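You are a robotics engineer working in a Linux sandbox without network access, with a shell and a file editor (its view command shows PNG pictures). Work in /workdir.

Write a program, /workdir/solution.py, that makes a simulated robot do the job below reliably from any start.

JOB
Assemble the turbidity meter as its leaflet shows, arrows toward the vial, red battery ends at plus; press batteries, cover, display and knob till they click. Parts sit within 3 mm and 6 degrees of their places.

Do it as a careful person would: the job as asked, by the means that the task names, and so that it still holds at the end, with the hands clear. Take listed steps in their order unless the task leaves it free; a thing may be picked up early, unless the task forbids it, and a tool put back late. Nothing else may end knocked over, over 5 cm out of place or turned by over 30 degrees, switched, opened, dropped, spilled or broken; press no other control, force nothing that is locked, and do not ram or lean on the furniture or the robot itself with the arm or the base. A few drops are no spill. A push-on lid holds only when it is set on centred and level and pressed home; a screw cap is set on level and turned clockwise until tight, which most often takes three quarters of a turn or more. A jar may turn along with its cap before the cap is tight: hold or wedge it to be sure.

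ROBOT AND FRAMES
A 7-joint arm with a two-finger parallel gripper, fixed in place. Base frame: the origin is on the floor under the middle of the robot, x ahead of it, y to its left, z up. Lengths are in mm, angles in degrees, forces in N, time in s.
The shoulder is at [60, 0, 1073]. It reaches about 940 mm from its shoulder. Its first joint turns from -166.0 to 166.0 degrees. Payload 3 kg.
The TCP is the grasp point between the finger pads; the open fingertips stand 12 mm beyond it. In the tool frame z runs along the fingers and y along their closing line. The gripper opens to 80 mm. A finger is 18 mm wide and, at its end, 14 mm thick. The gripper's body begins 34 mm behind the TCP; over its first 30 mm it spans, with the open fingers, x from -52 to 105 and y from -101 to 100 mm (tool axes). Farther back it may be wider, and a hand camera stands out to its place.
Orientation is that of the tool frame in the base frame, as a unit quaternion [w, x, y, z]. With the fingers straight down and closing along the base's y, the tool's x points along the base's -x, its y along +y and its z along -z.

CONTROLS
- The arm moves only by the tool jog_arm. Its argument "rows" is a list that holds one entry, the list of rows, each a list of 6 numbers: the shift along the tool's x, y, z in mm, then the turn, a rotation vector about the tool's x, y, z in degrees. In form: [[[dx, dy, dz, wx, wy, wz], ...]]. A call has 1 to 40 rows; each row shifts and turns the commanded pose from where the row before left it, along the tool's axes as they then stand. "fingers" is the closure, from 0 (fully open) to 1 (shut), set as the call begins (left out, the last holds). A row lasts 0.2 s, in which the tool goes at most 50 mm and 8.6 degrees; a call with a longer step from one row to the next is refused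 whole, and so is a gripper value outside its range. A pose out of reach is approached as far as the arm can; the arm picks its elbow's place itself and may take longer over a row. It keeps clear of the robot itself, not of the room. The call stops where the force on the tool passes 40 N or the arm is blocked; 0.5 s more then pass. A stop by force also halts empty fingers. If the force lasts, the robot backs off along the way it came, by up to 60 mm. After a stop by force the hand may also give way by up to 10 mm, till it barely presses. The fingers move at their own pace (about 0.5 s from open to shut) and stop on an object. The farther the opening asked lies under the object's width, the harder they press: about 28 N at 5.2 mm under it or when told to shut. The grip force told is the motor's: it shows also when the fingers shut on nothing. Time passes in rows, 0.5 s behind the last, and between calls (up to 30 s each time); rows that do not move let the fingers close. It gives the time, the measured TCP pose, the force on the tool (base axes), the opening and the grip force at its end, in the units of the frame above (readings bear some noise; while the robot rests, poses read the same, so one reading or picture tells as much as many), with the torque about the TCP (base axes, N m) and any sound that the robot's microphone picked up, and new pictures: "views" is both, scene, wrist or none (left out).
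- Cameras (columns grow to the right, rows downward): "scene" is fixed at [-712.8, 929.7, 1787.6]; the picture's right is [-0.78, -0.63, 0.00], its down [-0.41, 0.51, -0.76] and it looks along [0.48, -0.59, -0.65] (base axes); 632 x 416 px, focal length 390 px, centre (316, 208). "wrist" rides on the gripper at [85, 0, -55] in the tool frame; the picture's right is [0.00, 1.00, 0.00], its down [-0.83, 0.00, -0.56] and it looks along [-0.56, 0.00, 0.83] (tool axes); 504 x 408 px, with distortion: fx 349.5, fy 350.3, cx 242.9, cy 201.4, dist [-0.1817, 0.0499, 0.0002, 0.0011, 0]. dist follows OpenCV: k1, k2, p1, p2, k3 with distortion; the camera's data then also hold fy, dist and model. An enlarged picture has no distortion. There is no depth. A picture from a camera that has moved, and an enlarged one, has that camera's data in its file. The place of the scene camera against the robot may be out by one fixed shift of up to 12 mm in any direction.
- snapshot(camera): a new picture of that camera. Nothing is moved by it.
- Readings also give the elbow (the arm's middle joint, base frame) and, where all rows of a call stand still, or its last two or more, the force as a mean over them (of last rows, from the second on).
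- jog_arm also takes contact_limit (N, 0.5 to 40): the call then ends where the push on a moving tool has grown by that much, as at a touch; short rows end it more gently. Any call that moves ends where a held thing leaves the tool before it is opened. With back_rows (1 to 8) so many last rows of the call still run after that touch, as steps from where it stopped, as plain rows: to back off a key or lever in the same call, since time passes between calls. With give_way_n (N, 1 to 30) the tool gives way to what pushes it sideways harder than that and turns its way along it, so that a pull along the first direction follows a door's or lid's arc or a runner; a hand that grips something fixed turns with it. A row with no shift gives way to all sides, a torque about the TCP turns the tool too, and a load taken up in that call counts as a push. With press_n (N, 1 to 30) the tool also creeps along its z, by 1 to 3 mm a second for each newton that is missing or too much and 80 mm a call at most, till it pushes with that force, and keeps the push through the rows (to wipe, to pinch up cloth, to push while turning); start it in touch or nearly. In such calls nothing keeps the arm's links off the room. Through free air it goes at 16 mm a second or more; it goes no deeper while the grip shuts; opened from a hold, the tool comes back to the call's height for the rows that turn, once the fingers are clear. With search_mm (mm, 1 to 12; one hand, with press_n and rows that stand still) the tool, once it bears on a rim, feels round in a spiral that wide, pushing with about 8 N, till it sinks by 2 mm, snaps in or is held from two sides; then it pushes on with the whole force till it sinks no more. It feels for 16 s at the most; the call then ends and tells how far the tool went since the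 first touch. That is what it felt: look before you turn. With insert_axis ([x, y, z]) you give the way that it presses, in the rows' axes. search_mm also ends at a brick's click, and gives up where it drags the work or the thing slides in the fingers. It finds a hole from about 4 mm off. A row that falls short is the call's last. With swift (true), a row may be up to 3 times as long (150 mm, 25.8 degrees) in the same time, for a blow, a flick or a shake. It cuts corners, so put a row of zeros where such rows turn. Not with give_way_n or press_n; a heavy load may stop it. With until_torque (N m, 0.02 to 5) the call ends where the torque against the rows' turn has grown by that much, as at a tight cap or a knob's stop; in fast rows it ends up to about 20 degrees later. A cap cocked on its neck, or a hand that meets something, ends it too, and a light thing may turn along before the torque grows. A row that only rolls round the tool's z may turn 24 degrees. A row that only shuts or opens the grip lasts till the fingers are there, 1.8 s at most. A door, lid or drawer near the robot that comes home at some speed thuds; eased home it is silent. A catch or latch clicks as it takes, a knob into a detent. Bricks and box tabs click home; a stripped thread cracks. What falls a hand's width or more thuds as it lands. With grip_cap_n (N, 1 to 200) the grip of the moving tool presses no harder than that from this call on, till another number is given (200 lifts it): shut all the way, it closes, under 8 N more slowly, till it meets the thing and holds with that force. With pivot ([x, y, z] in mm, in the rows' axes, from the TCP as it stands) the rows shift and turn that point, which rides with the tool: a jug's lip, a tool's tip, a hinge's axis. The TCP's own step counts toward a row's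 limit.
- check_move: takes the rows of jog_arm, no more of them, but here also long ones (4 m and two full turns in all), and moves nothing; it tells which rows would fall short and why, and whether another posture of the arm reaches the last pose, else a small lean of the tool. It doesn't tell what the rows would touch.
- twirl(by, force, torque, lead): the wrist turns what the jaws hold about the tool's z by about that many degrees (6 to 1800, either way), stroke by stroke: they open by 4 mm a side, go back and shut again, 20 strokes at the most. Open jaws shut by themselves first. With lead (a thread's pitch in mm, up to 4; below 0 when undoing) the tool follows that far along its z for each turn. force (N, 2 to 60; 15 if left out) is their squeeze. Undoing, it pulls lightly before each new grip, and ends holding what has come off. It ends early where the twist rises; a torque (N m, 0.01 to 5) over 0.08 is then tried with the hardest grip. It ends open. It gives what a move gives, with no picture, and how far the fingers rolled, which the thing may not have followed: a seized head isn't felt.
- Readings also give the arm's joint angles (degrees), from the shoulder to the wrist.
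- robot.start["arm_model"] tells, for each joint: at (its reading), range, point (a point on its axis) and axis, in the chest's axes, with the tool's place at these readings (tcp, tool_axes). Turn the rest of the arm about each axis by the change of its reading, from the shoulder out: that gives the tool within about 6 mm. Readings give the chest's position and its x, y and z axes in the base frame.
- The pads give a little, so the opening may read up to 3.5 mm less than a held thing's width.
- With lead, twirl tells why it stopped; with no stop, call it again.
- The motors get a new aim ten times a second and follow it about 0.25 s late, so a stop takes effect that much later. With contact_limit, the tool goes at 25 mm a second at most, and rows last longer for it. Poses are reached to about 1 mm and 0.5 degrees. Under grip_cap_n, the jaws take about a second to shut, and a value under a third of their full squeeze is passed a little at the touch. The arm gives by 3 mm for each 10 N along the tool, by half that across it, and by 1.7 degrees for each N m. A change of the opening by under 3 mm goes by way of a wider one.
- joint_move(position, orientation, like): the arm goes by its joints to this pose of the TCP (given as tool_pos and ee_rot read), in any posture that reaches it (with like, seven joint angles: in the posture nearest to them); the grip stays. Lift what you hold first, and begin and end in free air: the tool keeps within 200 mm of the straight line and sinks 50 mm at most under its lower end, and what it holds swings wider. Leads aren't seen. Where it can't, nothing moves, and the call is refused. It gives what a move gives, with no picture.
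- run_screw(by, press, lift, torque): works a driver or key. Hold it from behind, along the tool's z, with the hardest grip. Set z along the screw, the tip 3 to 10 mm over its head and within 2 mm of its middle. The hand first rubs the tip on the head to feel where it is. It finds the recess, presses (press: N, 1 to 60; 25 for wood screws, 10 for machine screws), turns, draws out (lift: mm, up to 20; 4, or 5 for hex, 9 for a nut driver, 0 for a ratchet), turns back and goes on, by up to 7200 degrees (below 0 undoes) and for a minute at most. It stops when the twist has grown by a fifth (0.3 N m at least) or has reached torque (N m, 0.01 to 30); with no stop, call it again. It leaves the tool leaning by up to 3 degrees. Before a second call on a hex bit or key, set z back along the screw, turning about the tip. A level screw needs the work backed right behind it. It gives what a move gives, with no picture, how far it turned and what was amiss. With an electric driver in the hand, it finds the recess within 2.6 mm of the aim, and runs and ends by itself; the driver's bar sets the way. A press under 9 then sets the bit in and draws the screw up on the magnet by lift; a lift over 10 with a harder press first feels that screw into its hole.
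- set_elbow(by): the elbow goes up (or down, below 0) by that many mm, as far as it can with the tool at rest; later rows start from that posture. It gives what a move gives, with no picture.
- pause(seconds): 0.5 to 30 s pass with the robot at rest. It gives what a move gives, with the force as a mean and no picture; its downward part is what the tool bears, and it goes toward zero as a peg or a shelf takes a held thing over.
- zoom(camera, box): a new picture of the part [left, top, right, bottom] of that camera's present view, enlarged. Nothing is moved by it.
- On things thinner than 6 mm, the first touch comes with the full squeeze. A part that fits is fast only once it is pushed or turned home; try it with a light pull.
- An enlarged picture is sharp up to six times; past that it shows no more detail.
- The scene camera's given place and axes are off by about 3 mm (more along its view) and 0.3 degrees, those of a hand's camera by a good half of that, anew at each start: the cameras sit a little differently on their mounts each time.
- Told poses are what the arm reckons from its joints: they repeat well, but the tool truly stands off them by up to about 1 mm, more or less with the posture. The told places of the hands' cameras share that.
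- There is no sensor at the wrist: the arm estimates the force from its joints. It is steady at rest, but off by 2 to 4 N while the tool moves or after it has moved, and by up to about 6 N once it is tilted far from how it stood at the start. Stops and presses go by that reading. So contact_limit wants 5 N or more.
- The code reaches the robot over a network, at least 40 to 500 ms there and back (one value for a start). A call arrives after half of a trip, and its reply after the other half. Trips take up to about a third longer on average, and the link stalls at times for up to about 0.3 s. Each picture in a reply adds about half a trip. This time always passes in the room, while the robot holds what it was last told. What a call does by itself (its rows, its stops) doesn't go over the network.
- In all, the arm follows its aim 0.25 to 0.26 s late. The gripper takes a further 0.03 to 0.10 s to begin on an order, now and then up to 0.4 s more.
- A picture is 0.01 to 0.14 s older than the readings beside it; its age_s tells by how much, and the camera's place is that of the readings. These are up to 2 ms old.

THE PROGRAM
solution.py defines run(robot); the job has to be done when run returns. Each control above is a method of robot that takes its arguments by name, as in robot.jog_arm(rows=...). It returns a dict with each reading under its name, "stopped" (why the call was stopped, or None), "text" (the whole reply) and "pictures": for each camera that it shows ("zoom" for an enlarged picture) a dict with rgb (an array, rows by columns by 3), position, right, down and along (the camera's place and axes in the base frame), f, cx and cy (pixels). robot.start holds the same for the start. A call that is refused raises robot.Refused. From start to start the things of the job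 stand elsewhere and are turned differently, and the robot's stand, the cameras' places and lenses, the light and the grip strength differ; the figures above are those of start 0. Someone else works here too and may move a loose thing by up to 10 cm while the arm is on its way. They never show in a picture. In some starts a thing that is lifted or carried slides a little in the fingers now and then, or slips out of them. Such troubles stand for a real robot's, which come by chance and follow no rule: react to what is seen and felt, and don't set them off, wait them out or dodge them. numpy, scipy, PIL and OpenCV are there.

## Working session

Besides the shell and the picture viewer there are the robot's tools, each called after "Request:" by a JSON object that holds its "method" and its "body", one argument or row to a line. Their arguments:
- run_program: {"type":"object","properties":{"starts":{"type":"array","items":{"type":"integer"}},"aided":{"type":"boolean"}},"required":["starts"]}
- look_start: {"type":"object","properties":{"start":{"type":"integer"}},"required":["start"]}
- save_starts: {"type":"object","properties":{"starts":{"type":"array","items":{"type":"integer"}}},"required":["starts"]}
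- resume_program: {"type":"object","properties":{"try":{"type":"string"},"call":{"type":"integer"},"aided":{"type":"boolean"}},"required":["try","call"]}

Start 0 reads:
time_s: 0.0
tool_pos: [78.3, 394.3, 998.7]
ee_rot: [0.0, 0.0, 1.0, 0.0]
contact_force: [0.0, 0.0, 0.0]
ft_torque: [0.0, 0.0, 0.0]
opening: 80.1
finger_force: 0.0
joint angles: [73.2, -21.6, 14.4, 152.3, 7.0, 48.9, 82.0]
elbow: [28.2, -33.9, 1396.0]
chest position: [-0.1, -0.0, 1072.8]
chest axes: [[1.0, 0.0, 0.0], [0.0, 1.0, 0.0], [0.0, 0.0, 1.0]]
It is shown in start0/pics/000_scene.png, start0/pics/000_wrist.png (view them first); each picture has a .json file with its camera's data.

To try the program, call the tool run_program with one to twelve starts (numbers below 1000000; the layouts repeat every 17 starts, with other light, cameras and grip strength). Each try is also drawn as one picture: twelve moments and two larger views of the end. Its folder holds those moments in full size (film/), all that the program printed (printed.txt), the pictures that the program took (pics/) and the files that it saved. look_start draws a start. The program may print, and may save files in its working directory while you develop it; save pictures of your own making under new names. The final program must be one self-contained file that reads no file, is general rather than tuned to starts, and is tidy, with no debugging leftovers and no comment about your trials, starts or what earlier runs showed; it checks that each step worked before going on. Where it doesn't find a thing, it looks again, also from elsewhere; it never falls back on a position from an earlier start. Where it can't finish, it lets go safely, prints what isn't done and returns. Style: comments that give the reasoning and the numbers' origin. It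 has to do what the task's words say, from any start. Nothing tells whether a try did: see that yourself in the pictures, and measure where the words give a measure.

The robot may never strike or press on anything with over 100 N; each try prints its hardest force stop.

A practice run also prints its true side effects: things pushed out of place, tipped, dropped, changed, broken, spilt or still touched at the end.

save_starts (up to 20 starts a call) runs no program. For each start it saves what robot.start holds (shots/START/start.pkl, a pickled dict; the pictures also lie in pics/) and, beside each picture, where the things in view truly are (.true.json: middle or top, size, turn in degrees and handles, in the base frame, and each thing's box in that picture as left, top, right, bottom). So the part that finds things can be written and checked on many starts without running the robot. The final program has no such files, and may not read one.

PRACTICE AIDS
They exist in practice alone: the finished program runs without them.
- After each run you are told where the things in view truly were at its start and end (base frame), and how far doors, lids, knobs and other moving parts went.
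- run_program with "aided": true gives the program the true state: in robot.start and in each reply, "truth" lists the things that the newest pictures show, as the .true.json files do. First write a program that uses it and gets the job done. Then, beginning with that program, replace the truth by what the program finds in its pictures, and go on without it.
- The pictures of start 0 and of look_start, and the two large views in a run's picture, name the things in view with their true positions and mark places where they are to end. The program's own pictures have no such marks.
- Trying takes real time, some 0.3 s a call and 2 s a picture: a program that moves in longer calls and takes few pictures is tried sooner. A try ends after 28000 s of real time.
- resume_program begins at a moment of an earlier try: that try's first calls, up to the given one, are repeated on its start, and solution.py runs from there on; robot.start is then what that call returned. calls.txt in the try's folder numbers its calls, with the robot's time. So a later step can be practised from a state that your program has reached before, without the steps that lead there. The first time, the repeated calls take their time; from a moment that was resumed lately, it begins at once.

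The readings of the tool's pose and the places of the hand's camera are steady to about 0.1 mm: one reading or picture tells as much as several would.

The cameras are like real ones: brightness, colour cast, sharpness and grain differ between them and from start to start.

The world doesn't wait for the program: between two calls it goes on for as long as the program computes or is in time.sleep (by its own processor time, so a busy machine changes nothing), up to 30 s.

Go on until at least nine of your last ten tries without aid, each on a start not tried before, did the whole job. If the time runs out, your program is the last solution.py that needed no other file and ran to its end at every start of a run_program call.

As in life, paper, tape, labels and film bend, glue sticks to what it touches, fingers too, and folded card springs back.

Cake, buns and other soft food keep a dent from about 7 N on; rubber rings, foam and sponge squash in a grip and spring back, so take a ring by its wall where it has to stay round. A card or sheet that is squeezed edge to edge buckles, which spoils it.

```bash
cd /workdir; ls -laR . | head -50; cat start0/pics/*.json; nproc; free -g; python3 -V
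```

```text
.:
total 16
drwxr-xr-x  4 agent agent 4096 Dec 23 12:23 .
drwxr-xr-x 22 root  root  4096 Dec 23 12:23 ..
drwxr-xr-x  2 agent agent 4096 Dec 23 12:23 pics
drwxr-xr-x  3 agent agent 4096 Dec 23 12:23 start0

./pics:
total 8
drwxr-xr-x 2 agent agent 4096 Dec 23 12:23 .
drwxr-xr-x 4 agent agent 4096 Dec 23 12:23 ..

./start0:
total 12
drwxr-xr-x 3 agent agent 4096 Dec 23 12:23 .
drwxr-xr-x 4 agent agent 4096 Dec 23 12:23 ..
drwxr-xr-x 2 agent agent 4096 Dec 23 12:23 pics

./start0/pics:
total 704
drwxr-xr-x 2 agent agent   4096 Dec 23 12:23 .
drwxr-xr-x 3 agent agent   4096 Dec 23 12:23 ..
-rw-r--r-- 1 agent agent    198 Jan  1  1970 000_scene.json
-rw-r--r-- 1 agent agent 426969 Jan  1  1970 000_scene.png
-rw-r--r-- 1 agent agent    271 Jan  1  1970 000_wrist.json
-rw-r--r-- 1 agent agent 272893 Jan  1  1970 000_wrist.png
{"position": [-712.8, 929.7, 1787.6], "right": [-0.7785, -0.6276, 0.0], "down": [-0.4083, 0.5065, -0.7594], "along": [0.4767, -0.5912, -0.6506], "f": 390.4, "cx": 316.0, "cy": 208.0, "age_s": 0.025}{"position": [-7.4, 395.6, 1052.9], "right": [0.0009, 1.0, 0.0001], "down": [0.8263, -0.0008, 0.5632], "along": [0.5632, -0.0005, -0.8263], "f": 349.5, "cx": 242.9, "cy": 201.4, "fy": 350.3, "dist": [-0.1817, 0.0499, 0.0002, 0.0011, 0], "model": "radial", "age_s": 0.026}2
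               total        used        free      shared  buff/cache   available
Mem:               3           0           3           0           0           3
Swap:              0           0           0
Python 3.13.15
```

View /workdir/start0/pics/000_scene.png

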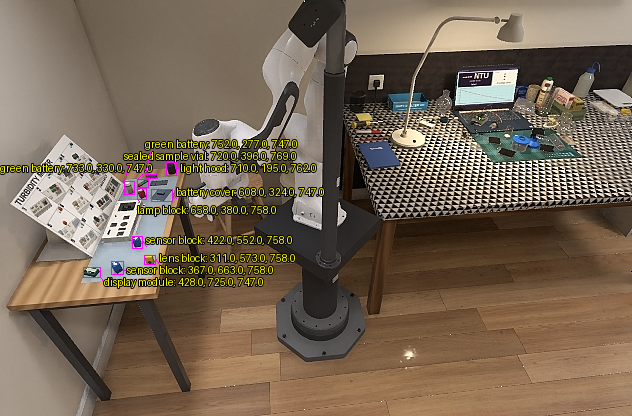

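View /workdir/start0/pics/000_wrist.png

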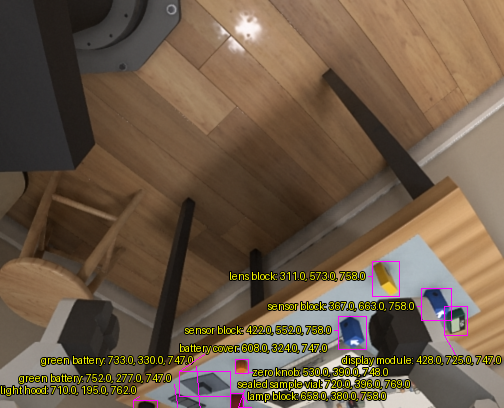

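Request:
{"method": "save_starts", "body": {
  "starts": [0,1,2,3,4,5,6,7,8,9,10,11,12,13,14,15,16]
}}

```text
shots/0: start.pkl, pics/000_scene.true.json, pics/000_wrist.true.json
shots/1: start.pkl, pics/000_scene.true.json, pics/000_wrist.true.json
shots/2: start.pkl, pics/000_scene.true.json, pics/000_wrist.true.json
shots/3: start.pkl, pics/000_scene.true.json, pics/000_wrist.true.json
shots/4: start.pkl, pics/000_scene.true.json, pics/000_wrist.true.json
shots/5: start.pkl, pics/000_scene.true.json, pics/000_wrist.true.json
shots/6: start.pkl, pics/000_scene.true.json, pics/000_wrist.true.json
shots/7: start.pkl, pics/000_scene.true.json, pics/000_wrist.true.json
shots/8: start.pkl, pics/000_scene.true.json, pics/000_wrist.true.json
shots/9: start.pkl, pics/000_scene.true.json, pics/000_wrist.true.json
shots/10: start.pkl, pics/000_scene.true.json, pics/000_wrist.true.json
shots/11: start.pkl, pics/000_scene.true.json, pics/000_wrist.true.json
shots/12: start.pkl, pics/000_scene.true.json, pics/000_wrist.true.json
shots/13: start.pkl, pics/000_scene.true.json, pics/000_wrist.true.json
shots/14: start.pkl, pics/000_scene.true.json, pics/000_wrist.true.json
shots/15: start.pkl, pics/000_scene.true.json, pics/000_wrist.true.json
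shots/16: start.pkl, pics/000_scene.true.json, pics/000_wrist.true.json
```

Request:
{"method": "look_start", "body": {
  "start": 1
}}

```text
time_s: 0.0
tool_pos: [103.9, 463.4, 1053.4]
ee_rot: [0.0, 0.0, 1.0, 0.0]
contact_force: [0.0, 0.0, 0.0]
ft_torque: [0.0, 0.0, 0.0]
opening: 80.1
finger_force: 0.0
joint angles: [72.0, -13.1, 12.1, 135.7, 3.2, 57.2, 82.0]
elbow: [46.1, 12.0, 1399.2]
chest position: [0.1, 0.1, 1073.1]
chest axes: [[1.0, 0.0, 0.0], [0.0, 1.0, 0.0], [0.0, 0.0, 1.0]]
pictures: runs/002_start1/pics/000_scene.png, runs/002_start1/pics/000_wrist.png
```

```bash
cd /workdir; cat shots/0/pics/000_scene.true.json; echo; cat shots/0/pics/000_wrist.true.json; echo; python3 -c "
import pickle
s=pickle.load(open('shots/0/start.pkl','rb'))
for k,v in s.items():
    if k=='pictures':
        for c,p in v.items(): print(c,{a:(b if a!='rgb' else b.shape) for a,b in p.items()})
    else: print(k,v)
"; pip list 2>/dev/null
```

```text
{"time_s": 0.0, "things": [{"name": "lamp block", "centre": [658.0, 380.0, 758.0], "size": [22.0, 22.0, 36.0], "yaw": -95.0, "tilt": 0, "foot_top_z": [740.0, 776.0], "box": [137, 188, 146, 199]}, {"name": "sensor block", "centre": [367.0, 663.0, 758.0], "size": [22.0, 22.0, 36.0], "yaw": -179.0, "tilt": 0, "foot_top_z": [740.0, 776.0], "box": [111, 261, 123, 274]}, {"name": "sensor block", "centre": [422.0, 552.0, 758.0], "size": [22.0, 22.0, 36.0], "yaw": -129.0, "tilt": 0, "foot_top_z": [740.0, 776.0], "box": [132, 236, 142, 248]}, {"name": "lens block", "centre": [311.0, 573.0, 758.0], "size": [12.0, 26.0, 36.0], "yaw": 133.0, "tilt": 0, "foot_top_z": [740.0, 776.0], "box": [144, 255, 155, 264]}, {"name": "sealed sample vial", "centre": [720.0, 396.0, 769.0], "size": [25.0, 25.0, 58.0], "yaw": -54.0, "tilt": 0, "foot_top_z": [740.0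, 798.0], "box": [124, 181, 134, 194]}, {"name": "light hood", "centre": [710.0, 195.0, 762.0], "size": [35.0, 35.0, 44.0], "yaw": 179.0, "tilt": 0, "foot_top_z": [740.0, 784.0], "box": [166, 162, 176, 175]}, {"name": "green battery", "centre": [733.0, 330.0, 747.0], "size": [50.0, 14.0, 15.0], "yaw": 97.0, "tilt": 9, "foot_top_z": [739.0, 755.0], "box": [137, 179, 148, 187]}, {"name": "green battery", "centre": [752.0, 277.0, 747.0], "size": [50.0, 14.0, 15.0], "yaw": 35.0, "tilt": 9, "foot_top_z": [739.0, 755.0], "box": [145, 174, 157, 178]}, {"name": "battery cover", "centre": [608.0, 324.0, 747.0], "size": [62.0, 72.0, 14.0], "yaw": 28.0, "tilt": 0, "foot_top_z": [740.0, 754.0], "box": [151, 189, 172, 201]}, {"name": "display module", "centre": [428.0, 725.0, 747.0], "size": [44.0, 26.0, 14.0], "yaw": -156.0, "tilt": 0, "foot_top_z": [740.0, 754.0], "box": [83, 267, 100, 277]}, {"name": "zero knob", "centre": [530.0, 390.0, 748.0], "size": [20.0, 20.0, 16.0], "yaw": -82.0, "tilt": 0, "foot_top_z": [740.0, 756.0]}]}
{"time_s": 0.0, "things": [{"name": "lamp block", "centre": [658.0, 380.0, 758.0], "size": [22.0, 22.0, 36.0], "yaw": -95.0, "tilt": 0, "foot_top_z": [740.0, 776.0], "box": [230, 393, 243, 417]}, {"name": "sensor block", "centre": [367.0, 663.0, 758.0], "size": [22.0, 22.0, 36.0], "yaw": -179.0, "tilt": 0, "foot_top_z": [740.0, 776.0], "box": [421, 288, 451, 320]}, {"name": "sensor block", "centre": [422.0, 552.0, 758.0], "size": [22.0, 22.0, 36.0], "yaw": -129.0, "tilt": 0, "foot_top_z": [740.0, 776.0], "box": [338, 316, 366, 349]}, {"name": "lens block", "centre": [311.0, 573.0, 758.0], "size": [12.0, 26.0, 36.0], "yaw": 133.0, "tilt": 0, "foot_top_z": [740.0, 776.0], "box": [372, 261, 399, 296]}, {"name": "sealed sample vial", "centre": [720.0, 396.0, 769.0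], "size": [25.0, 25.0, 58.0], "yaw": -54.0, "tilt": 0, "foot_top_z": [740.0, 798.0], "box": [238, 407, 251, 432]}, {"name": "light hood", "centre": [710.0, 195.0, 762.0], "size": [35.0, 35.0, 44.0], "yaw": 179.0, "tilt": 0, "foot_top_z": [740.0, 784.0], "box": [133, 400, 157, 429]}, {"name": "green battery", "centre": [733.0, 330.0, 747.0], "size": [50.0, 14.0, 15.0], "yaw": 97.0, "tilt": 9, "foot_top_z": [739.0, 755.0], "box": [200, 411, 225, 420]}, {"name": "green battery", "centre": [752.0, 277.0, 747.0], "size": [50.0, 14.0, 15.0], "yaw": 35.0, "tilt": 9, "foot_top_z": [739.0, 755.0], "box": [178, 411, 198, 426]}, {"name": "battery cover", "centre": [608.0, 324.0, 747.0], "size": [62.0, 72.0, 14.0], "yaw": 28.0, "tilt": 0, "foot_top_z": [740.0, 754.0], "box": [179, 371, 230, 396]}, {"name": "display module", "centre": [428.0, 725.0, 747.0], "size": [44.0, 26.0, 14.0], "yaw": -156.0, "tilt": 0, "foot_top_z": [740.0, 754.0], "box": [444, 306, 467, 335]}, {"name": "zero knob", "centre": [530.0, 390.0, 748.0], "size": [20.0, 20.0, 16.0], "yaw": -82.0, "tilt": 0, "foot_top_z": [740.0, 756.0], "box": [235, 359, 248, 373]}]}
stopped None
text time_s: 0.0
tool_pos: [78.3, 394.3, 998.7]
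ee_rot: [0.0, 0.0, 1.0, 0.0]
contact_force: [0.0, 0.0, 0.0]
ft_torque: [0.0, 0.0, 0.0]
opening: 80.1
finger_force: 0.0
joint angles: [73.2, -21.6, 14.4, 152.3, 7.0, 48.9, 82.0]
elbow: [28.2, -33.9, 1396.0]
chest position: [-0.1, -0.0, 1072.8]
chest axes: [[1.0, 0.0, 0.0], [0.0, 1.0, 0.0], [0.0, 0.0, 1.0]]
time_s 0.0
tool_pos [78.3, 394.3, 998.7]
ee_rot [0.0, 0.0, 1.0, 0.0]
contact_force [0.0, 0.0, 0.0]
ft_torque [0.0, 0.0, 0.0]
opening 80.1
finger_force 0.0
joint angles [73.2, -21.6, 14.4, 152.3, 7.0, 48.9, 82.0]
elbow [28.2, -33.9, 1396.0]
chest position [-0.1, -0.0, 1072.8]
chest axes [[1.0, 0.0, 0.0], [0.0, 1.0, 0.0], [0.0, 0.0, 1.0]]
scene {'position': array([-712.8,  929.7, 1787.6]), 'right': array([-0.7785, -0.6276,  0.    ]), 'down': array([-0.4083,  0.5065, -0.7594]), 'along': array([ 0.4767, -0.5912, -0.6506]), 'f': 390.4, 'cx': 316.0, 'cy': 208.0, 'age_s': 0.025, 'rgb': (416, 632, 3)}
wrist {'position': array([  -7.4,  395.6, 1052.9]), 'right': array([9.e-04, 1.e+00, 1.e-04]), 'down': array([ 8.263e-01, -8.000e-04,  5.632e-01]), 'along': array([ 5.632e-01, -5.000e-04, -8.263e-01]), 'f': 349.5, 'cx': 242.9, 'cy': 201.4, 'fy': 350.3, 'dist': array([-0.1817,  0.0499,  0.0002,  0.0011,  0.    ]), 'model': 'radial', 'age_s': 0.026, 'rgb': (408, 504, 3)}
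arm_model {'at': [73.21, -21.6, 14.37, 152.29, 6.96, 48.91, 82.03], 'range': [[-164.0, 164.0], [-99.0, 99.0], [-164.0, 164.0], [6.0, 174.0], [-164.0, 164.0], [-33.0, 179.0], [-209.0, 119.0]], 'point': [[60.0, 0.0, 0.0], [60.0, 0.0, 0.0], [26.4, -111.4, 293.8], [28.3, -34.3, 323.2], [66.1, 307.0, 132.6], [66.1, 307.0, 132.6], [78.3, 394.1, 25.6]], 'axis': [[0.0, 0.0, 1.0], [-0.9573, 0.2889, 0.0], [-0.1064, -0.3524, 0.9298], [-0.9941, 0.0591, -0.0913], [0.1047, 0.7463, -0.6573], [-0.9903, 0.1389, 0.0], [0.0, 0.0, -1.0]], 'slides': [False, False, False, False, False, False, False], 'tcp': [78.3, 394.1, -74.4], 'tool_axes': [[-1.0, 0.0003, 0.0], [0.0003, 1.0, 0.0], [0.0, 0.0, -1.0]]}
```

View /workdir/runs/002_start1/pics/000_scene.png

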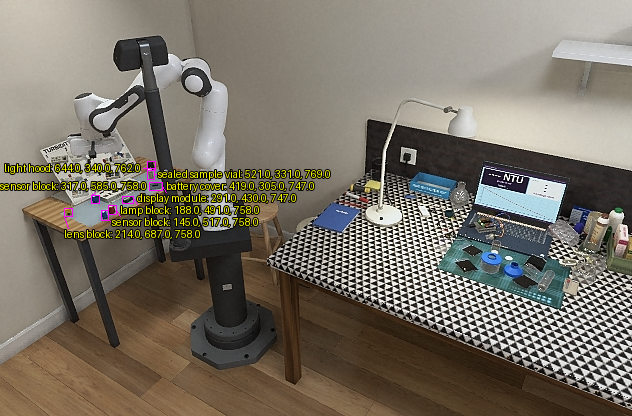

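```bash
cd /workdir; mkdir -p dev; cat > dev/ov.py <<'E'
import pickle,json,numpy as np,cv2
ims=[];ws=[]
for i in range(17):
    s=pickle.load(open(f'shots/{i}/start.pkl','rb'))
    t=json.load(open(f'shots/{i}/pics/000_scene.true.json'))['things']
    p=s['pictures']['scene']
    print(i,s['tool_pos'],s['ee_rot'],s['joint angles'],p['position'],p['f'],s['chest position'])
    for th in t: print('    ',th['name'],th['centre'],th['size'],th['yaw'],th['tilt'], 'box' in th)
    ims.append(p['rgb']);ws.append(s['pictures']['wrist']['rgb'])
ims.append(ims[0]*0);ws.append(ws[0]*0)
m=np.vstack([np.hstack(ims[r*3:r*3+3]) for r in range(3)]);cv2.imwrite('dev/m1.png',m[...,::-1])
m=np.vstack([np.hstack(ims[9+r*3:9+r*3+3]) for r in range(3)]);cv2.imwrite('dev/m2.png',m[...,::-1])
E
python3 dev/ov.py
```

```text
0 [78.3, 394.3, 998.7] [0.0, 0.0, 1.0, 0.0] [73.2, -21.6, 14.4, 152.3, 7.0, 48.9, 82.0] [-712.8  929.7 1787.6] 390.4 [-0.1, -0.0, 1072.8]
     lamp block [658.0, 380.0, 758.0] [22.0, 22.0, 36.0] -95.0 0 True
     sensor block [367.0, 663.0, 758.0] [22.0, 22.0, 36.0] -179.0 0 True
     sensor block [422.0, 552.0, 758.0] [22.0, 22.0, 36.0] -129.0 0 True
     lens block [311.0, 573.0, 758.0] [12.0, 26.0, 36.0] 133.0 0 True
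     sealed sample vial [720.0, 396.0, 769.0] [25.0, 25.0, 58.0] -54.0 0 True
     light hood [710.0, 195.0, 762.0] [35.0, 35.0, 44.0] 179.0 0 True
     green battery [733.0, 330.0, 747.0] [50.0, 14.0, 15.0] 97.0 9 True
     green battery [752.0, 277.0, 747.0] [50.0, 14.0, 15.0] 35.0 9 True
     battery cover [608.0, 324.0, 747.0] [62.0, 72.0, 14.0] 28.0 0 True
     display module [428.0, 725.0, 747.0] [44.0, 26.0, 14.0] -156.0 0 True
     zero knob [530.0, 390.0, 748.0] [20.0, 20.0, 16.0] -82.0 0 False
1 [103.9, 463.4, 1053.4] [0.0, 0.0, 1.0, 0.0] [72.0, -13.1, 12.1, 135.7, 3.2, 57.2, 82.0] [-1912.3   -20.5  1910.7] 472.4 [0.1, 0.1, 1073.1]
     lamp block [188.0, 491.0, 758.0] [22.0, 22.0, 36.0] 68.0 0 True
     sensor block [317.0, 585.0, 758.0] [22.0, 22.0, 36.0] 159.0 0 True
     sensor block [145.0, 517.0, 758.0] [22.0, 22.0, 36.0] 12.0 0 True
     lens block [214.0, 687.0, 758.0] [12.0, 26.0, 36.0] 11.0 0 True
     sealed sample vial [521.0, 331.0, 769.0] [25.0, 25.0, 58.0] -155.0 0 True
     light hood [644.0, 340.0, 762.0] [35.0, 35.0, 44.0] 125.0 0 True
     battery cover [419.0, 305.0, 747.0] [62.0, 72.0, 14.0] -88.0 0 True
     display module [291.0, 430.0, 747.0] [44.0, 26.0, 14.0] -41.0 0 True
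     zero knob [321.0, 366.0, 748.0] [20.0, 20.0, 16.0] -20.0 0 False
2 [447.3, 314.6, 1071.2] [0.0, -0.001, 1.0, 0.0] [39.0, -8.1, 0.0, 128.0, 0.0, 60.2, 39.0] [-836.6  558.9 2186.1] 379.2 [-0.1, 0.0, 1073.0]
     lamp block [460.0, 451.0, 758.0] [22.0, 22.0, 36.0] 43.0 0 True
     sensor block [226.0, 763.0, 758.0] [22.0, 22.0, 36.0] -24.0 0 True
     sensor block [324.0, 468.0, 758.0] [22.0, 22.0, 36.0] -171.0 0 True
     lens block [279.0, 651.0, 758.0] [12.0, 26.0, 36.0] 59.0 0 True
     sealed sample vial [496.0, 416.0, 769.0] [25.0, 25.0, 58.0] -97.0 0 True
     light hood [612.0, 378.0, 762.0] [35.0, 35.0, 44.0] -116.0 0 True
     green battery [556.0, 265.0, 747.0] [50.0, 14.0, 15.0] 51.0 9 True
     green battery [421.0, 333.0, 747.0] [50.0, 14.0, 15.0] 61.0 99 True
     battery cover [386.0, 401.0, 747.0] [62.0, 72.0, 14.0] -41.0 0 True
     display module [250.0, 708.0, 747.0] [44.0, 26.0, 14.0] 134.0 0 True
     battery rest [502.0, 310.0, 743.0] [32.0, 72.0, 6.0] -41.0 0 True
     leaflet [526.0, 667.0, 873.0] [420.0, 193.0, 265.0] -44.0 0 True
3 [333.1, -285.8, 991.0] [0.0, 0.0, 1.0, 0.0] [-45.2, -20.0, -1.2, 152.8, -0.5, 47.2, -45.9] [-1130.   1324.7  1975.3] 465.9 [-0.1, -0.2, 1072.8]
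     lamp block [696.0, 328.0, 758.0] [22.0, 22.0, 36.0] 37.0 0 True
     sensor block [706.0, 137.0, 758.0] [22.0, 22.0, 36.0] -125.0 0 True
     sensor block [628.0, 280.0, 758.0] [22.0, 22.0, 36.0] -16.0 0 True
     lens block [666.0, -53.0, 758.0] [12.0, 26.0, 36.0] -102.0 0 True
     sealed sample vial [810.0, -122.0, 769.0] [25.0, 25.0, 58.0] -125.0 0 True
     light hood [648.0, 94.0, 762.0] [35.0, 35.0, 44.0] -2.0 0 True
     green battery [665.0, -281.0, 747.0] [50.0, 14.0, 15.0] 0.0 9 False
     green battery [633.0, -312.0, 747.0] [50.0, 14.0, 15.0] -3.0 9 False
     battery cover [711.0, -164.0, 747.0] [62.0, 72.0, 14.0] -3.0 0 True
     display module [646.0, 169.0, 747.0] [44.0, 26.0, 14.0] -28.0 0 True
     battery rest [684.0, -235.0, 743.0] [32.0, 72.0, 6.0] -90.0 0 True
4 [440.6, 42.5, 1087.5] [0.0, 0.0, 1.0, 0.0] [5.8, -30.0, 0.5, 145.9, 0.3, 64.1, 6.1] [-970.1  594.8 2067.8] 383.2 [0.1, 0.1, 1072.9]
     lamp block [307.0, 546.0, 758.0] [22.0, 22.0, 36.0] -80.0 0 True
     sensor block [320.0, 600.0, 758.0] [22.0, 22.0, 36.0] -142.0 0 True
     sensor block [217.0, 724.0, 758.0] [22.0, 22.0, 36.0] 145.0 0 True
     lens block [283.0, 789.0, 758.0] [12.0, 26.0, 36.0] 141.0 0 True
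     sealed sample vial [533.0, 416.0, 769.0] [25.0, 25.0, 58.0] -137.0 0 True
     light hood [419.0, 455.0, 762.0] [35.0, 35.0, 44.0] -81.0 0 True
     green battery [710.0, 327.0, 747.0] [50.0, 14.0, 15.0] 48.0 9 True
     green battery [450.0, 370.0, 747.0] [50.0, 14.0, 15.0] -69.0 9 True
     battery cover [635.0, 404.0, 747.0] [62.0, 72.0, 14.0] -13.0 0 True
     display module [293.0, 648.0, 747.0] [44.0, 26.0, 14.0] 41.0 0 True
5 [9.1, 464.9, 995.3] [0.0, 0.0, 1.0, 0.0] [34.0, -16.2, 61.5, 139.1, 18.6, 50.3, 82.4] [-1007.2   941.1  1709.3] 383.2 [0.1, -0.2, 1073.0]
     lamp block [293.0, 720.0, 758.0] [22.0, 22.0, 36.0] -138.0 0 True
     sensor block [337.0, 629.0, 758.0] [22.0, 22.0, 36.0] 120.0 0 True
     sensor block [390.0, 473.0, 758.0] [22.0, 22.0, 36.0] 114.0 0 True
     lens block [297.0, 516.0, 758.0] [12.0, 26.0, 36.0] 108.0 0 True
     sealed sample vial [590.0, 458.0, 769.0] [25.0, 25.0, 58.0] -31.0 0 True
     light hood [667.0, 312.0, 762.0] [35.0, 35.0, 44.0] 5.0 0 True
     green battery [653.0, 403.0, 747.0] [50.0, 14.0, 15.0] 67.0 9 True
     green battery [602.0, 251.0, 747.0] [50.0, 14.0, 15.0] 153.0 9 False
     battery cover [505.0, 394.0, 747.0] [62.0, 72.0, 14.0] -173.0 0 True
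     display module [312.0, 796.0, 747.0] [44.0, 26.0, 14.0] 61.0 0 True
     zero knob [211.0, 590.0, 748.0] [20.0, 20.0, 16.0] -40.0 0 True
6 [442.2, 180.4, 1037.1] [0.0, 0.0, 1.0, 0.0] [25.3, -19.2, 0.0, 144.5, 0.0, 54.7, 25.2] [-1584.3  1362.9  1348. ] 476.8 [-0.1, 0.0, 1073.2]
     lamp block [694.0, 239.0, 758.0] [22.0, 22.0, 36.0] -2.0 0 True
     sensor block [624.0, 139.0, 758.0] [22.0, 22.0, 36.0] -105.0 0 True
     sensor block [748.0, 398.0, 758.0] [22.0, 22.0, 36.0] 105.0 0 True
     lens block [753.0, 262.0, 758.0] [12.0, 26.0, 36.0] 39.0 0 True
     sealed sample vial [786.0, -92.0, 769.0] [25.0, 25.0, 58.0] 164.0 0 True
     light hood [818.0, -169.0, 762.0] [35.0, 35.0, 44.0] -40.0 0 True
     green battery [707.0, -204.0, 747.0] [50.0, 14.0, 15.0] -18.0 9 False
     green battery [631.0, -204.0, 747.0] [50.0, 14.0, 15.0] -177.0 9 False
     battery cover [646.0, 7.0, 747.0] [62.0, 72.0, 14.0] -95.0 0 True
     display module [726.0, -68.0, 747.0] [44.0, 26.0, 14.0] 174.0 0 False
     zero knob [778.0, -13.0, 748.0] [20.0, 20.0, 16.0] 23.0 0 False
7 [367.8, 422.3, 1072.0] [0.0, 0.002, 1.0, 0.001] [53.1, -4.2, 0.8, 123.4, 0.1, 60.8, 54.0] [-2072.1    96.6  2273.7] 571.5 [-0.1, 0.1, 1072.9]
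     lamp block [342.0, 582.0, 758.0] [22.0, 22.0, 36.0] 175.0 0 True
     sensor block [247.0, 571.0, 758.0] [22.0, 22.0, 36.0] 155.0 0 True
     sensor block [253.0, 693.0, 758.0] [22.0, 22.0, 36.0] -161.0 0 True
     lens block [328.0, 486.0, 758.0] [12.0, 26.0, 36.0] -124.0 0 True
     sealed sample vial [587.0, 390.0, 769.0] [25.0, 25.0, 58.0] -163.0 0 True
     light hood [786.0, 415.0, 762.0] [35.0, 35.0, 44.0] -89.0 0 True
     green battery [629.0, 233.0, 747.0] [50.0, 14.0, 15.0] 3.0 18 False
     green battery [540.0, 271.0, 747.0] [50.0, 14.0, 15.0] -157.0 9 False
     battery cover [497.0, 370.0, 747.0] [62.0, 72.0, 14.0] 64.0 0 True
     display module [404.0, 463.0, 747.0] [44.0, 26.0, 14.0] 8.0 0 True
     zero knob [762.0, 468.0, 748.0] [20.0, 20.0, 16.0] -155.0 0 False
     leaflet [595.0, 665.0, 873.0] [420.0, 193.0, 265.0] -46.0 0 True
     battery rest [617.0, 312.0, 743.0] [32.0, 72.0, 6.0] -55.0 0 True
8 [460.6, 152.8, 1044.7] [0.0, 0.0, 1.0, 0.0] [19.6, -18.8, 1.3, 142.9, 0.5, 55.9, 20.5] [-1066.9   814.6  2289.4] 472.5 [-0.1, -0.1, 1073.1]
     lamp block [439.0, 432.0, 758.0] [22.0, 22.0, 36.0] 154.0 0 True
     sensor block [240.0, 647.0, 758.0] [22.0, 22.0, 36.0] 145.0 0 True
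     sensor block [312.0, 568.0, 758.0] [22.0, 22.0, 36.0] 140.0 0 True
     lens block [252.0, 564.0, 758.0] [12.0, 26.0, 36.0] -22.0 0 True
     sealed sample vial [619.0, 454.0, 769.0] [25.0, 25.0, 58.0] -20.0 0 True
     light hood [760.0, 368.0, 762.0] [35.0, 35.0, 44.0] -14.0 0 True
     green battery [694.0, 339.0, 747.0] [50.0, 14.0, 15.0] 98.0 9 True
     green battery [547.0, 306.0, 747.0] [50.0, 14.0, 15.0] -60.0 9 True
     battery cover [494.0, 380.0, 747.0] [62.0, 72.0, 14.0] 22.0 0 True
     display module [336.0, 485.0, 747.0] [44.0, 26.0, 14.0] 91.0 0 True
     battery rest [614.0, 282.0, 743.0] [32.0, 72.0, 6.0] -45.0 0 True
9 [147.0, 460.0, 1008.6] [0.0, 0.001, 1.0, 0.001] [79.2, -9.0, 0.1, 138.8, 0.1, 50.1, 79.3] [-1088.3   861.2  1476.5] 383.6 [-0.0, 0.1, 1073.0]
     lamp block [307.0, 483.0, 758.0] [22.0, 22.0, 36.0] 156.0 0 True
     sensor block [329.0, 621.0, 758.0] [22.0, 22.0, 36.0] 10.0 0 True
     sensor block [291.0, 584.0, 758.0] [22.0, 22.0, 36.0] -112.0 0 True
     lens block [262.0, 459.0, 758.0] [12.0, 26.0, 36.0] -15.0 0 True
     sealed sample vial [586.0, 315.0, 769.0] [25.0, 25.0, 58.0] -35.0 0 True
     light hood [685.0, 186.0, 762.0] [35.0, 35.0, 44.0] 149.0 0 True
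     green battery [537.0, 119.0, 747.0] [50.0, 14.0, 15.0] 22.0 9 True
     green battery [565.0, 264.0, 747.0] [50.0, 14.0, 15.0] 142.0 9 False
     battery cover [723.0, 269.0, 747.0] [62.0, 72.0, 14.0] 71.0 0 True
     display module [465.0, 238.0, 747.0] [44.0, 26.0, 14.0] -89.0 0 True
     zero knob [346.0, 402.0, 748.0] [20.0, 20.0, 16.0] 87.0 0 False
10 [87.8, 536.9, 1037.1] [0.0, -0.001, 1.0, 0.001] [87.0, 0.3, 0.0, 123.4, 0.0, 56.2, 87.0] [-2209.2    81.1  2031.3] 561.9 [-0.1, -0.0, 1073.0]
     lamp block [338.0, 538.0, 758.0] [22.0, 22.0, 36.0] 66.0 0 True
     sensor block [358.0, 371.0, 758.0] [22.0, 22.0, 36.0] -132.0 0 True
     sensor block [437.0, 494.0, 758.0] [22.0, 22.0, 36.0] -56.0 0 True
     lens block [372.0, 688.0, 758.0] [12.0, 26.0, 36.0] 165.0 0 True
     sealed sample vial [697.0, 292.0, 769.0] [25.0, 25.0, 58.0] -51.0 0 True
     light hood [444.0, 310.0, 762.0] [35.0, 35.0, 44.0] -168.0 0 True
     green battery [749.0, 274.0, 747.0] [50.0, 14.0, 15.0] 42.0 9 False
     display module [355.0, 484.0, 747.0] [44.0, 26.0, 14.0] 21.0 0 True
     zero knob [275.0, 506.0, 748.0] [20.0, 20.0, 16.0] -53.0 0 False
11 [468.2, 152.8, 1010.3] [0.0, 0.0, 1.0, 0.0] [20.2, -14.6, 0.4, 144.4, 0.1, 50.2, 20.5] [-916.3  968.  1668.5] 384.0 [0.1, 0.0, 1072.9]
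     lamp block [372.0, 656.0, 758.0] [22.0, 22.0, 36.0] -126.0 0 True
     sensor block [439.0, 405.0, 758.0] [22.0, 22.0, 36.0] -41.0 0 True
     sensor block [373.0, 580.0, 758.0] [22.0, 22.0, 36.0] 140.0 0 True
     lens block [358.0, 772.0, 758.0] [12.0, 26.0, 36.0] -60.0 0 True
     sealed sample vial [608.0, 409.0, 769.0] [25.0, 25.0, 58.0] 91.0 0 True
     light hood [365.0, 436.0, 762.0] [35.0, 35.0, 44.0] -44.0 0 True
     green battery [557.0, 237.0, 747.0] [50.0, 14.0, 15.0] 168.0 171 False
     green battery [697.0, 274.0, 747.0] [50.0, 14.0, 15.0] 33.0 9 True
     battery cover [540.0, 364.0, 747.0] [62.0, 72.0, 14.0] 117.0 0 True
     display module [325.0, 624.0, 747.0] [44.0, 26.0, 14.0] 9.0 0 True
     zero knob [196.0, 625.0, 748.0] [20.0, 20.0, 16.0] 38.0 0 True
     battery rest [614.0, 283.0, 743.0] [32.0, 72.0, 6.0] -56.0 0 True
12 [176.4, 408.0, 1006.6] [0.0, 0.0, 1.0, 0.0] [72.7, -16.4, 1.4, 146.7, 0.5, 49.6, 73.7] [-990.2  828.2 1799.1] 385.3 [-0.0, 0.1, 1073.1]
     lamp block [426.0, 385.0, 758.0] [22.0, 22.0, 36.0] 167.0 0 True
     sensor block [331.0, 472.0, 758.0] [22.0, 22.0, 36.0] -128.0 0 True
     sensor block [310.0, 416.0, 758.0] [22.0, 22.0, 36.0] -62.0 0 True
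     lens block [265.0, 471.0, 758.0] [12.0, 26.0, 36.0] 87.0 0 True
     sealed sample vial [595.0, 400.0, 769.0] [25.0, 25.0, 58.0] -22.0 0 True
     light hood [490.0, 239.0, 762.0] [35.0, 35.0, 44.0] -113.0 0 True
     green battery [592.0, 249.0, 753.0] [50.0, 14.0, 15.0] 72.0 17 False
     green battery [643.0, 210.0, 747.0] [50.0, 14.0, 15.0] -111.0 9 False
     battery cover [530.0, 330.0, 747.0] [62.0, 72.0, 14.0] -64.0 0 True
     display module [315.0, 742.0, 747.0] [44.0, 26.0, 14.0] 134.0 0 True
     zero knob [236.0, 562.0, 748.0] [20.0, 20.0, 16.0] -141.0 0 True
13 [414.7, -40.4, 1045.7] [0.0, 0.0, 1.0, 0.0] [-5.0, -32.7, -1.4, 154.2, -0.9, 58.5, -5.7] [  75.5  925.8 2090.5] 365.9 [-0.2, -0.0, 1073.2]
     lamp block [836.0, 209.0, 758.0] [22.0, 22.0, 36.0] -16.0 0 True
     sensor block [737.0, 124.0, 758.0] [22.0, 22.0, 36.0] -61.0 0 True
     sensor block [654.0, 234.0, 758.0] [22.0, 22.0, 36.0] 61.0 0 True
     lens block [654.0, 50.0, 758.0] [12.0, 26.0, 36.0] -167.0 0 True
     sealed sample vial [798.0, -202.0, 769.0] [25.0, 25.0, 58.0] 147.0 0 True
     light hood [789.0, -295.0, 762.0] [35.0, 35.0, 44.0] -34.0 0 True
     green battery [689.0, -349.0, 747.0] [50.0, 14.0, 15.0] -174.0 9 True
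     green battery [719.0, -220.0, 747.0] [50.0, 14.0, 15.0] -107.0 9 True
     battery cover [651.0, -67.0, 747.0] [62.0, 72.0, 14.0] -169.0 0 True
     display module [762.0, 182.0, 747.0] [44.0, 26.0, 14.0] -55.0 0 True
     zero knob [663.0, 174.0, 748.0] [20.0, 20.0, 16.0] 17.0 0 False
14 [249.0, 433.3, 1003.2] [0.0, 0.001, 1.0, 0.0] [66.3, -7.7, 0.1, 138.3, 0.0, 49.4, 66.5] [-1115.3   993.4  1464.5] 370.5 [0.2, -0.1, 1073.0]
     lamp block [382.0, 446.0, 758.0] [22.0, 22.0, 36.0] -100.0 0 True
     sensor block [258.0, 601.0, 758.0] [22.0, 22.0, 36.0] 19.0 0 True
     sensor block [296.0, 743.0, 758.0] [22.0, 22.0, 36.0] 127.0 0 True
     lens block [330.0, 807.0, 758.0] [12.0, 26.0, 36.0] 157.0 0 True
     sealed sample vial [610.0, 461.0, 769.0] [25.0, 25.0, 58.0] -55.0 0 True
     light hood [560.0, 409.0, 762.0] [35.0, 35.0, 44.0] 79.0 0 True
     green battery [646.0, 394.0, 747.0] [50.0, 14.0, 15.0] -157.0 9 False
     green battery [672.0, 318.0, 747.0] [50.0, 14.0, 15.0] 9.0 9 False
     battery cover [469.0, 353.0, 747.0] [62.0, 72.0, 14.0] 52.0 0 True
     display module [216.0, 649.0, 747.0] [44.0, 26.0, 14.0] -152.0 0 True
     zero knob [337.0, 687.0, 748.0] [20.0, 20.0, 16.0] 48.0 0 True
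     battery rest [579.0, 317.0, 743.0] [32.0, 72.0, 6.0] -45.0 0 True
     leaflet [577.0, 687.0, 873.0] [420.0, 193.0, 265.0] -44.0 0 True
15 [342.1, 346.2, 1095.1] [-0.001, 0.002, 1.0, -0.001] [50.7, -18.5, 0.1, 134.8, 0.1, 63.8, 50.9] [-1222.7  1017.1  1992. ] 481.2 [0.1, -0.2, 1073.2]
     lamp block [290.0, 461.0, 758.0] [22.0, 22.0, 36.0] -35.0 0 True
     sensor block [359.0, 597.0, 758.0] [22.0, 22.0, 36.0] 75.0 0 True
     sensor block [162.0, 630.0, 758.0] [22.0, 22.0, 36.0] -77.0 0 True
     lens block [262.0, 572.0, 758.0] [12.0, 26.0, 36.0] -161.0 0 True
     sealed sample vial [582.0, 320.0, 769.0] [25.0, 25.0, 58.0] 13.0 0 True
     light hood [475.0, 267.0, 762.0] [35.0, 35.0, 44.0] 6.0 0 True
     green battery [722.0, 307.0, 747.0] [50.0, 14.0, 15.0] 129.0 9 False
     green battery [603.0, 379.0, 747.0] [50.0, 14.0, 15.0] -70.0 9 True
     battery cover [378.0, 423.0, 747.0] [62.0, 72.0, 14.0] -64.0 0 True
     display module [271.0, 684.0, 747.0] [44.0, 26.0, 14.0] 86.0 0 True
     zero knob [303.0, 632.0, 748.0] [20.0, 20.0, 16.0] -97.0 0 True
     battery rest [579.0, 247.0, 743.0] [32.0, 72.0, 6.0] -45.0 0 True
     leaflet [605.0, 594.0, 873.0] [420.0, 193.0, 265.0] -45.0 0 True
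16 [138.1, 459.6, 1044.2] [0.0, 0.0, 1.0, 0.0] [78.9, -12.1, 1.4, 136.4, 0.4, 55.7, 80.1] [-1329.1   740.3  1485.9] 363.9 [-0.1, 0.1, 1073.0]
     lamp block [259.0, 656.0, 758.0] [22.0, 22.0, 36.0] -155.0 0 True
     sensor block [346.0, 723.0, 758.0] [22.0, 22.0, 36.0] 111.0 0 True
     sensor block [312.0, 549.0, 758.0] [22.0, 22.0, 36.0] -45.0 0 True
     lens block [292.0, 487.0, 758.0] [12.0, 26.0, 36.0] 128.0 0 True
     sealed sample vial [597.0, 323.0, 769.0] [25.0, 25.0, 58.0] -46.0 0 True
     light hood [388.0, 287.0, 762.0] [35.0, 35.0, 44.0] 160.0 0 True
     green battery [663.0, 230.0, 747.0] [50.0, 14.0, 15.0] -170.0 9 False
     battery cover [493.0, 302.0, 747.0] [62.0, 72.0, 14.0] 146.0 0 True
     display module [251.0, 570.0, 747.0] [44.0, 26.0, 14.0] -32.0 0 True
     zero knob [547.0, 377.0, 748.0] [20.0, 20.0, 16.0] 167.0 0 False
```

View /workdir/dev/m1.png

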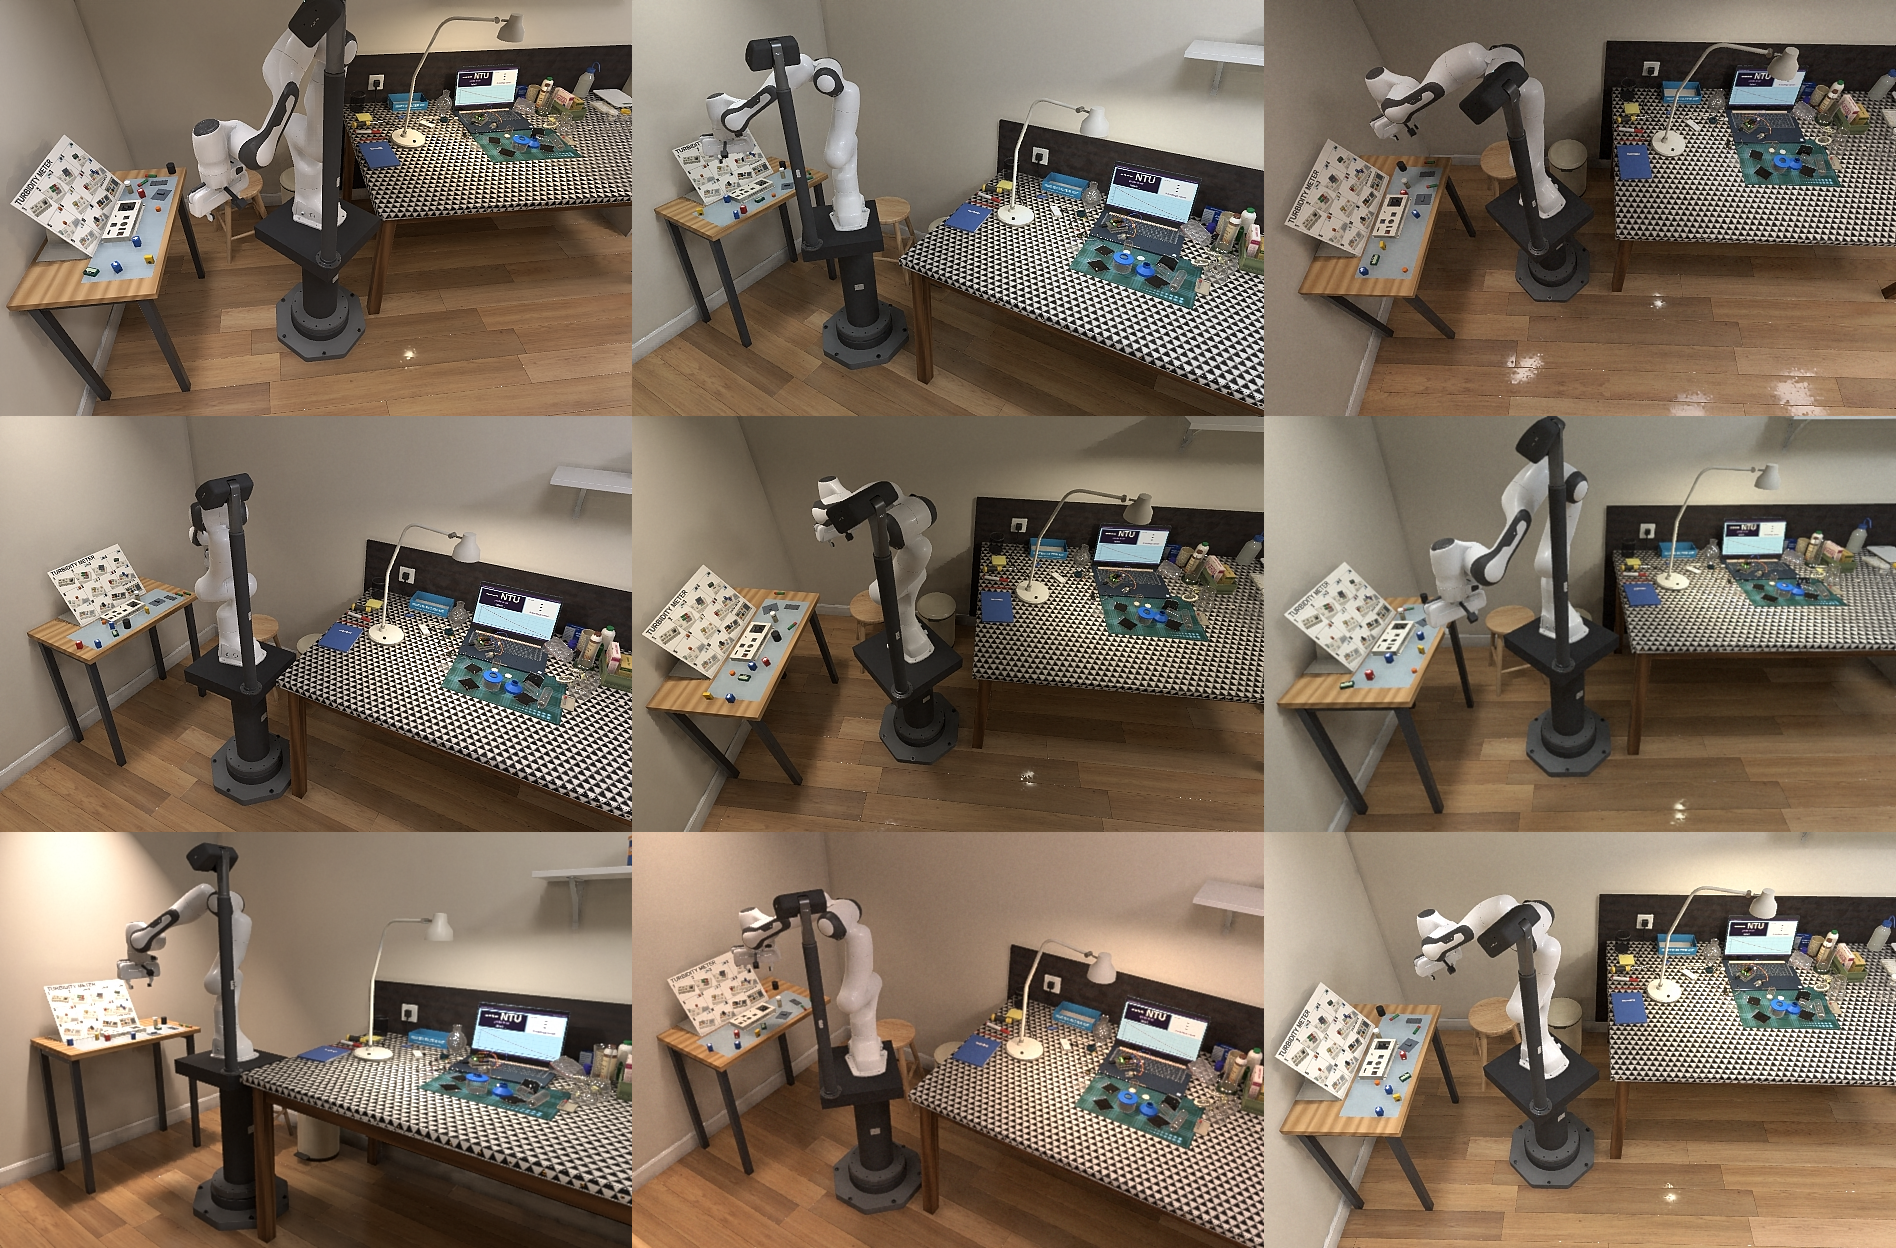

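```bash
cd /workdir; cat > dev/lib0.py <<'E'
import numpy as np, pickle, cv2, math
from scipy.spatial.transform import Rotation as Rot
def quatR(q): return Rot.from_quat([q[1],q[2],q[3],q[0]]).as_matrix()
def Rz(a): return Rot.from_euler('z',a,degrees=True).as_matrix()
def Ry(a): return Rot.from_euler('y',a,degrees=True).as_matrix()
DOWN=np.diag([-1.,1,-1])
def tool(yaw,pitch=0): return Rz(yaw)@DOWN@Ry(pitch)
class Arm:
    def __init__(s,robot):
        s.r=robot; s.last=robot.start; s.p=np.array(robot.start['tool_pos'],float); s.R=quatR(robot.start['ee_rot']); s.n=0
    def go(s,p,R,step=45,**kw):
        p=np.array(p,float)
        s.p=np.array(s.last['tool_pos'],float); s.R=quatR(s.last['ee_rot'])
        rv=Rot.from_matrix(s.R.T@R).as_rotvec(degrees=True)
        n=max(1,math.ceil(np.linalg.norm(p-s.p)/step),math.ceil(np.linalg.norm(rv)/8))
        rows=[];Rc=s.R
        for i in range(n):
            rows.append(list(map(float,Rc.T@(p-s.p)/n))+list(map(float,rv/n)))
            Rc=Rc@Rot.from_rotvec(rv/n,degrees=True).as_matrix()
        s.last=s.r.jog_arm(rows=[rows],**kw)
        print('go',p.round(1),s.last['tool_pos'],s.last['stopped'],s.last['joint angles'])
        return s.last
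    def cam(s,pos,yaw,pitch,**kw):
        R=tool(yaw,pitch); return s.go(np.array(pos)-R@[85,0,-55],R,**kw)
    def save(s,name,r):
        pickle.dump(r,open(name+'.pkl','wb'))
E
cat dev/lib0.py > solution.py; cat >> solution.py <<'E'
def run(robot):
    a=Arm(robot)
    for t in robot.start['truth'] if isinstance(robot.start['truth'],list) else robot.start['truth'].items(): print(t)
    a.go([300,350,1100],tool(45))
    r=a.cam([400,400,1150],45,0,views='wrist'); print(r['text']); a.save('a',r)
    r=a.cam([400,490,1080],45,-15,views='wrist'); a.save('b',r)
    for i,(l,t) in enumerate([(0,0),(252,0),(0,204),(252,204)]):
        z=robot.zoom(camera='wrist',box=[l,t,l+252,t+204]); a.save('z%d'%i,z)
    print(z['text'])
    r=a.cam([470,470,1100],45,25,views='wrist'); a.save('c',r)
    z=robot.zoom(camera='wrist',box=[0,0,504,408]); a.save('z5',z)
    print(z['text'])
E
```

```text
(no output)
```

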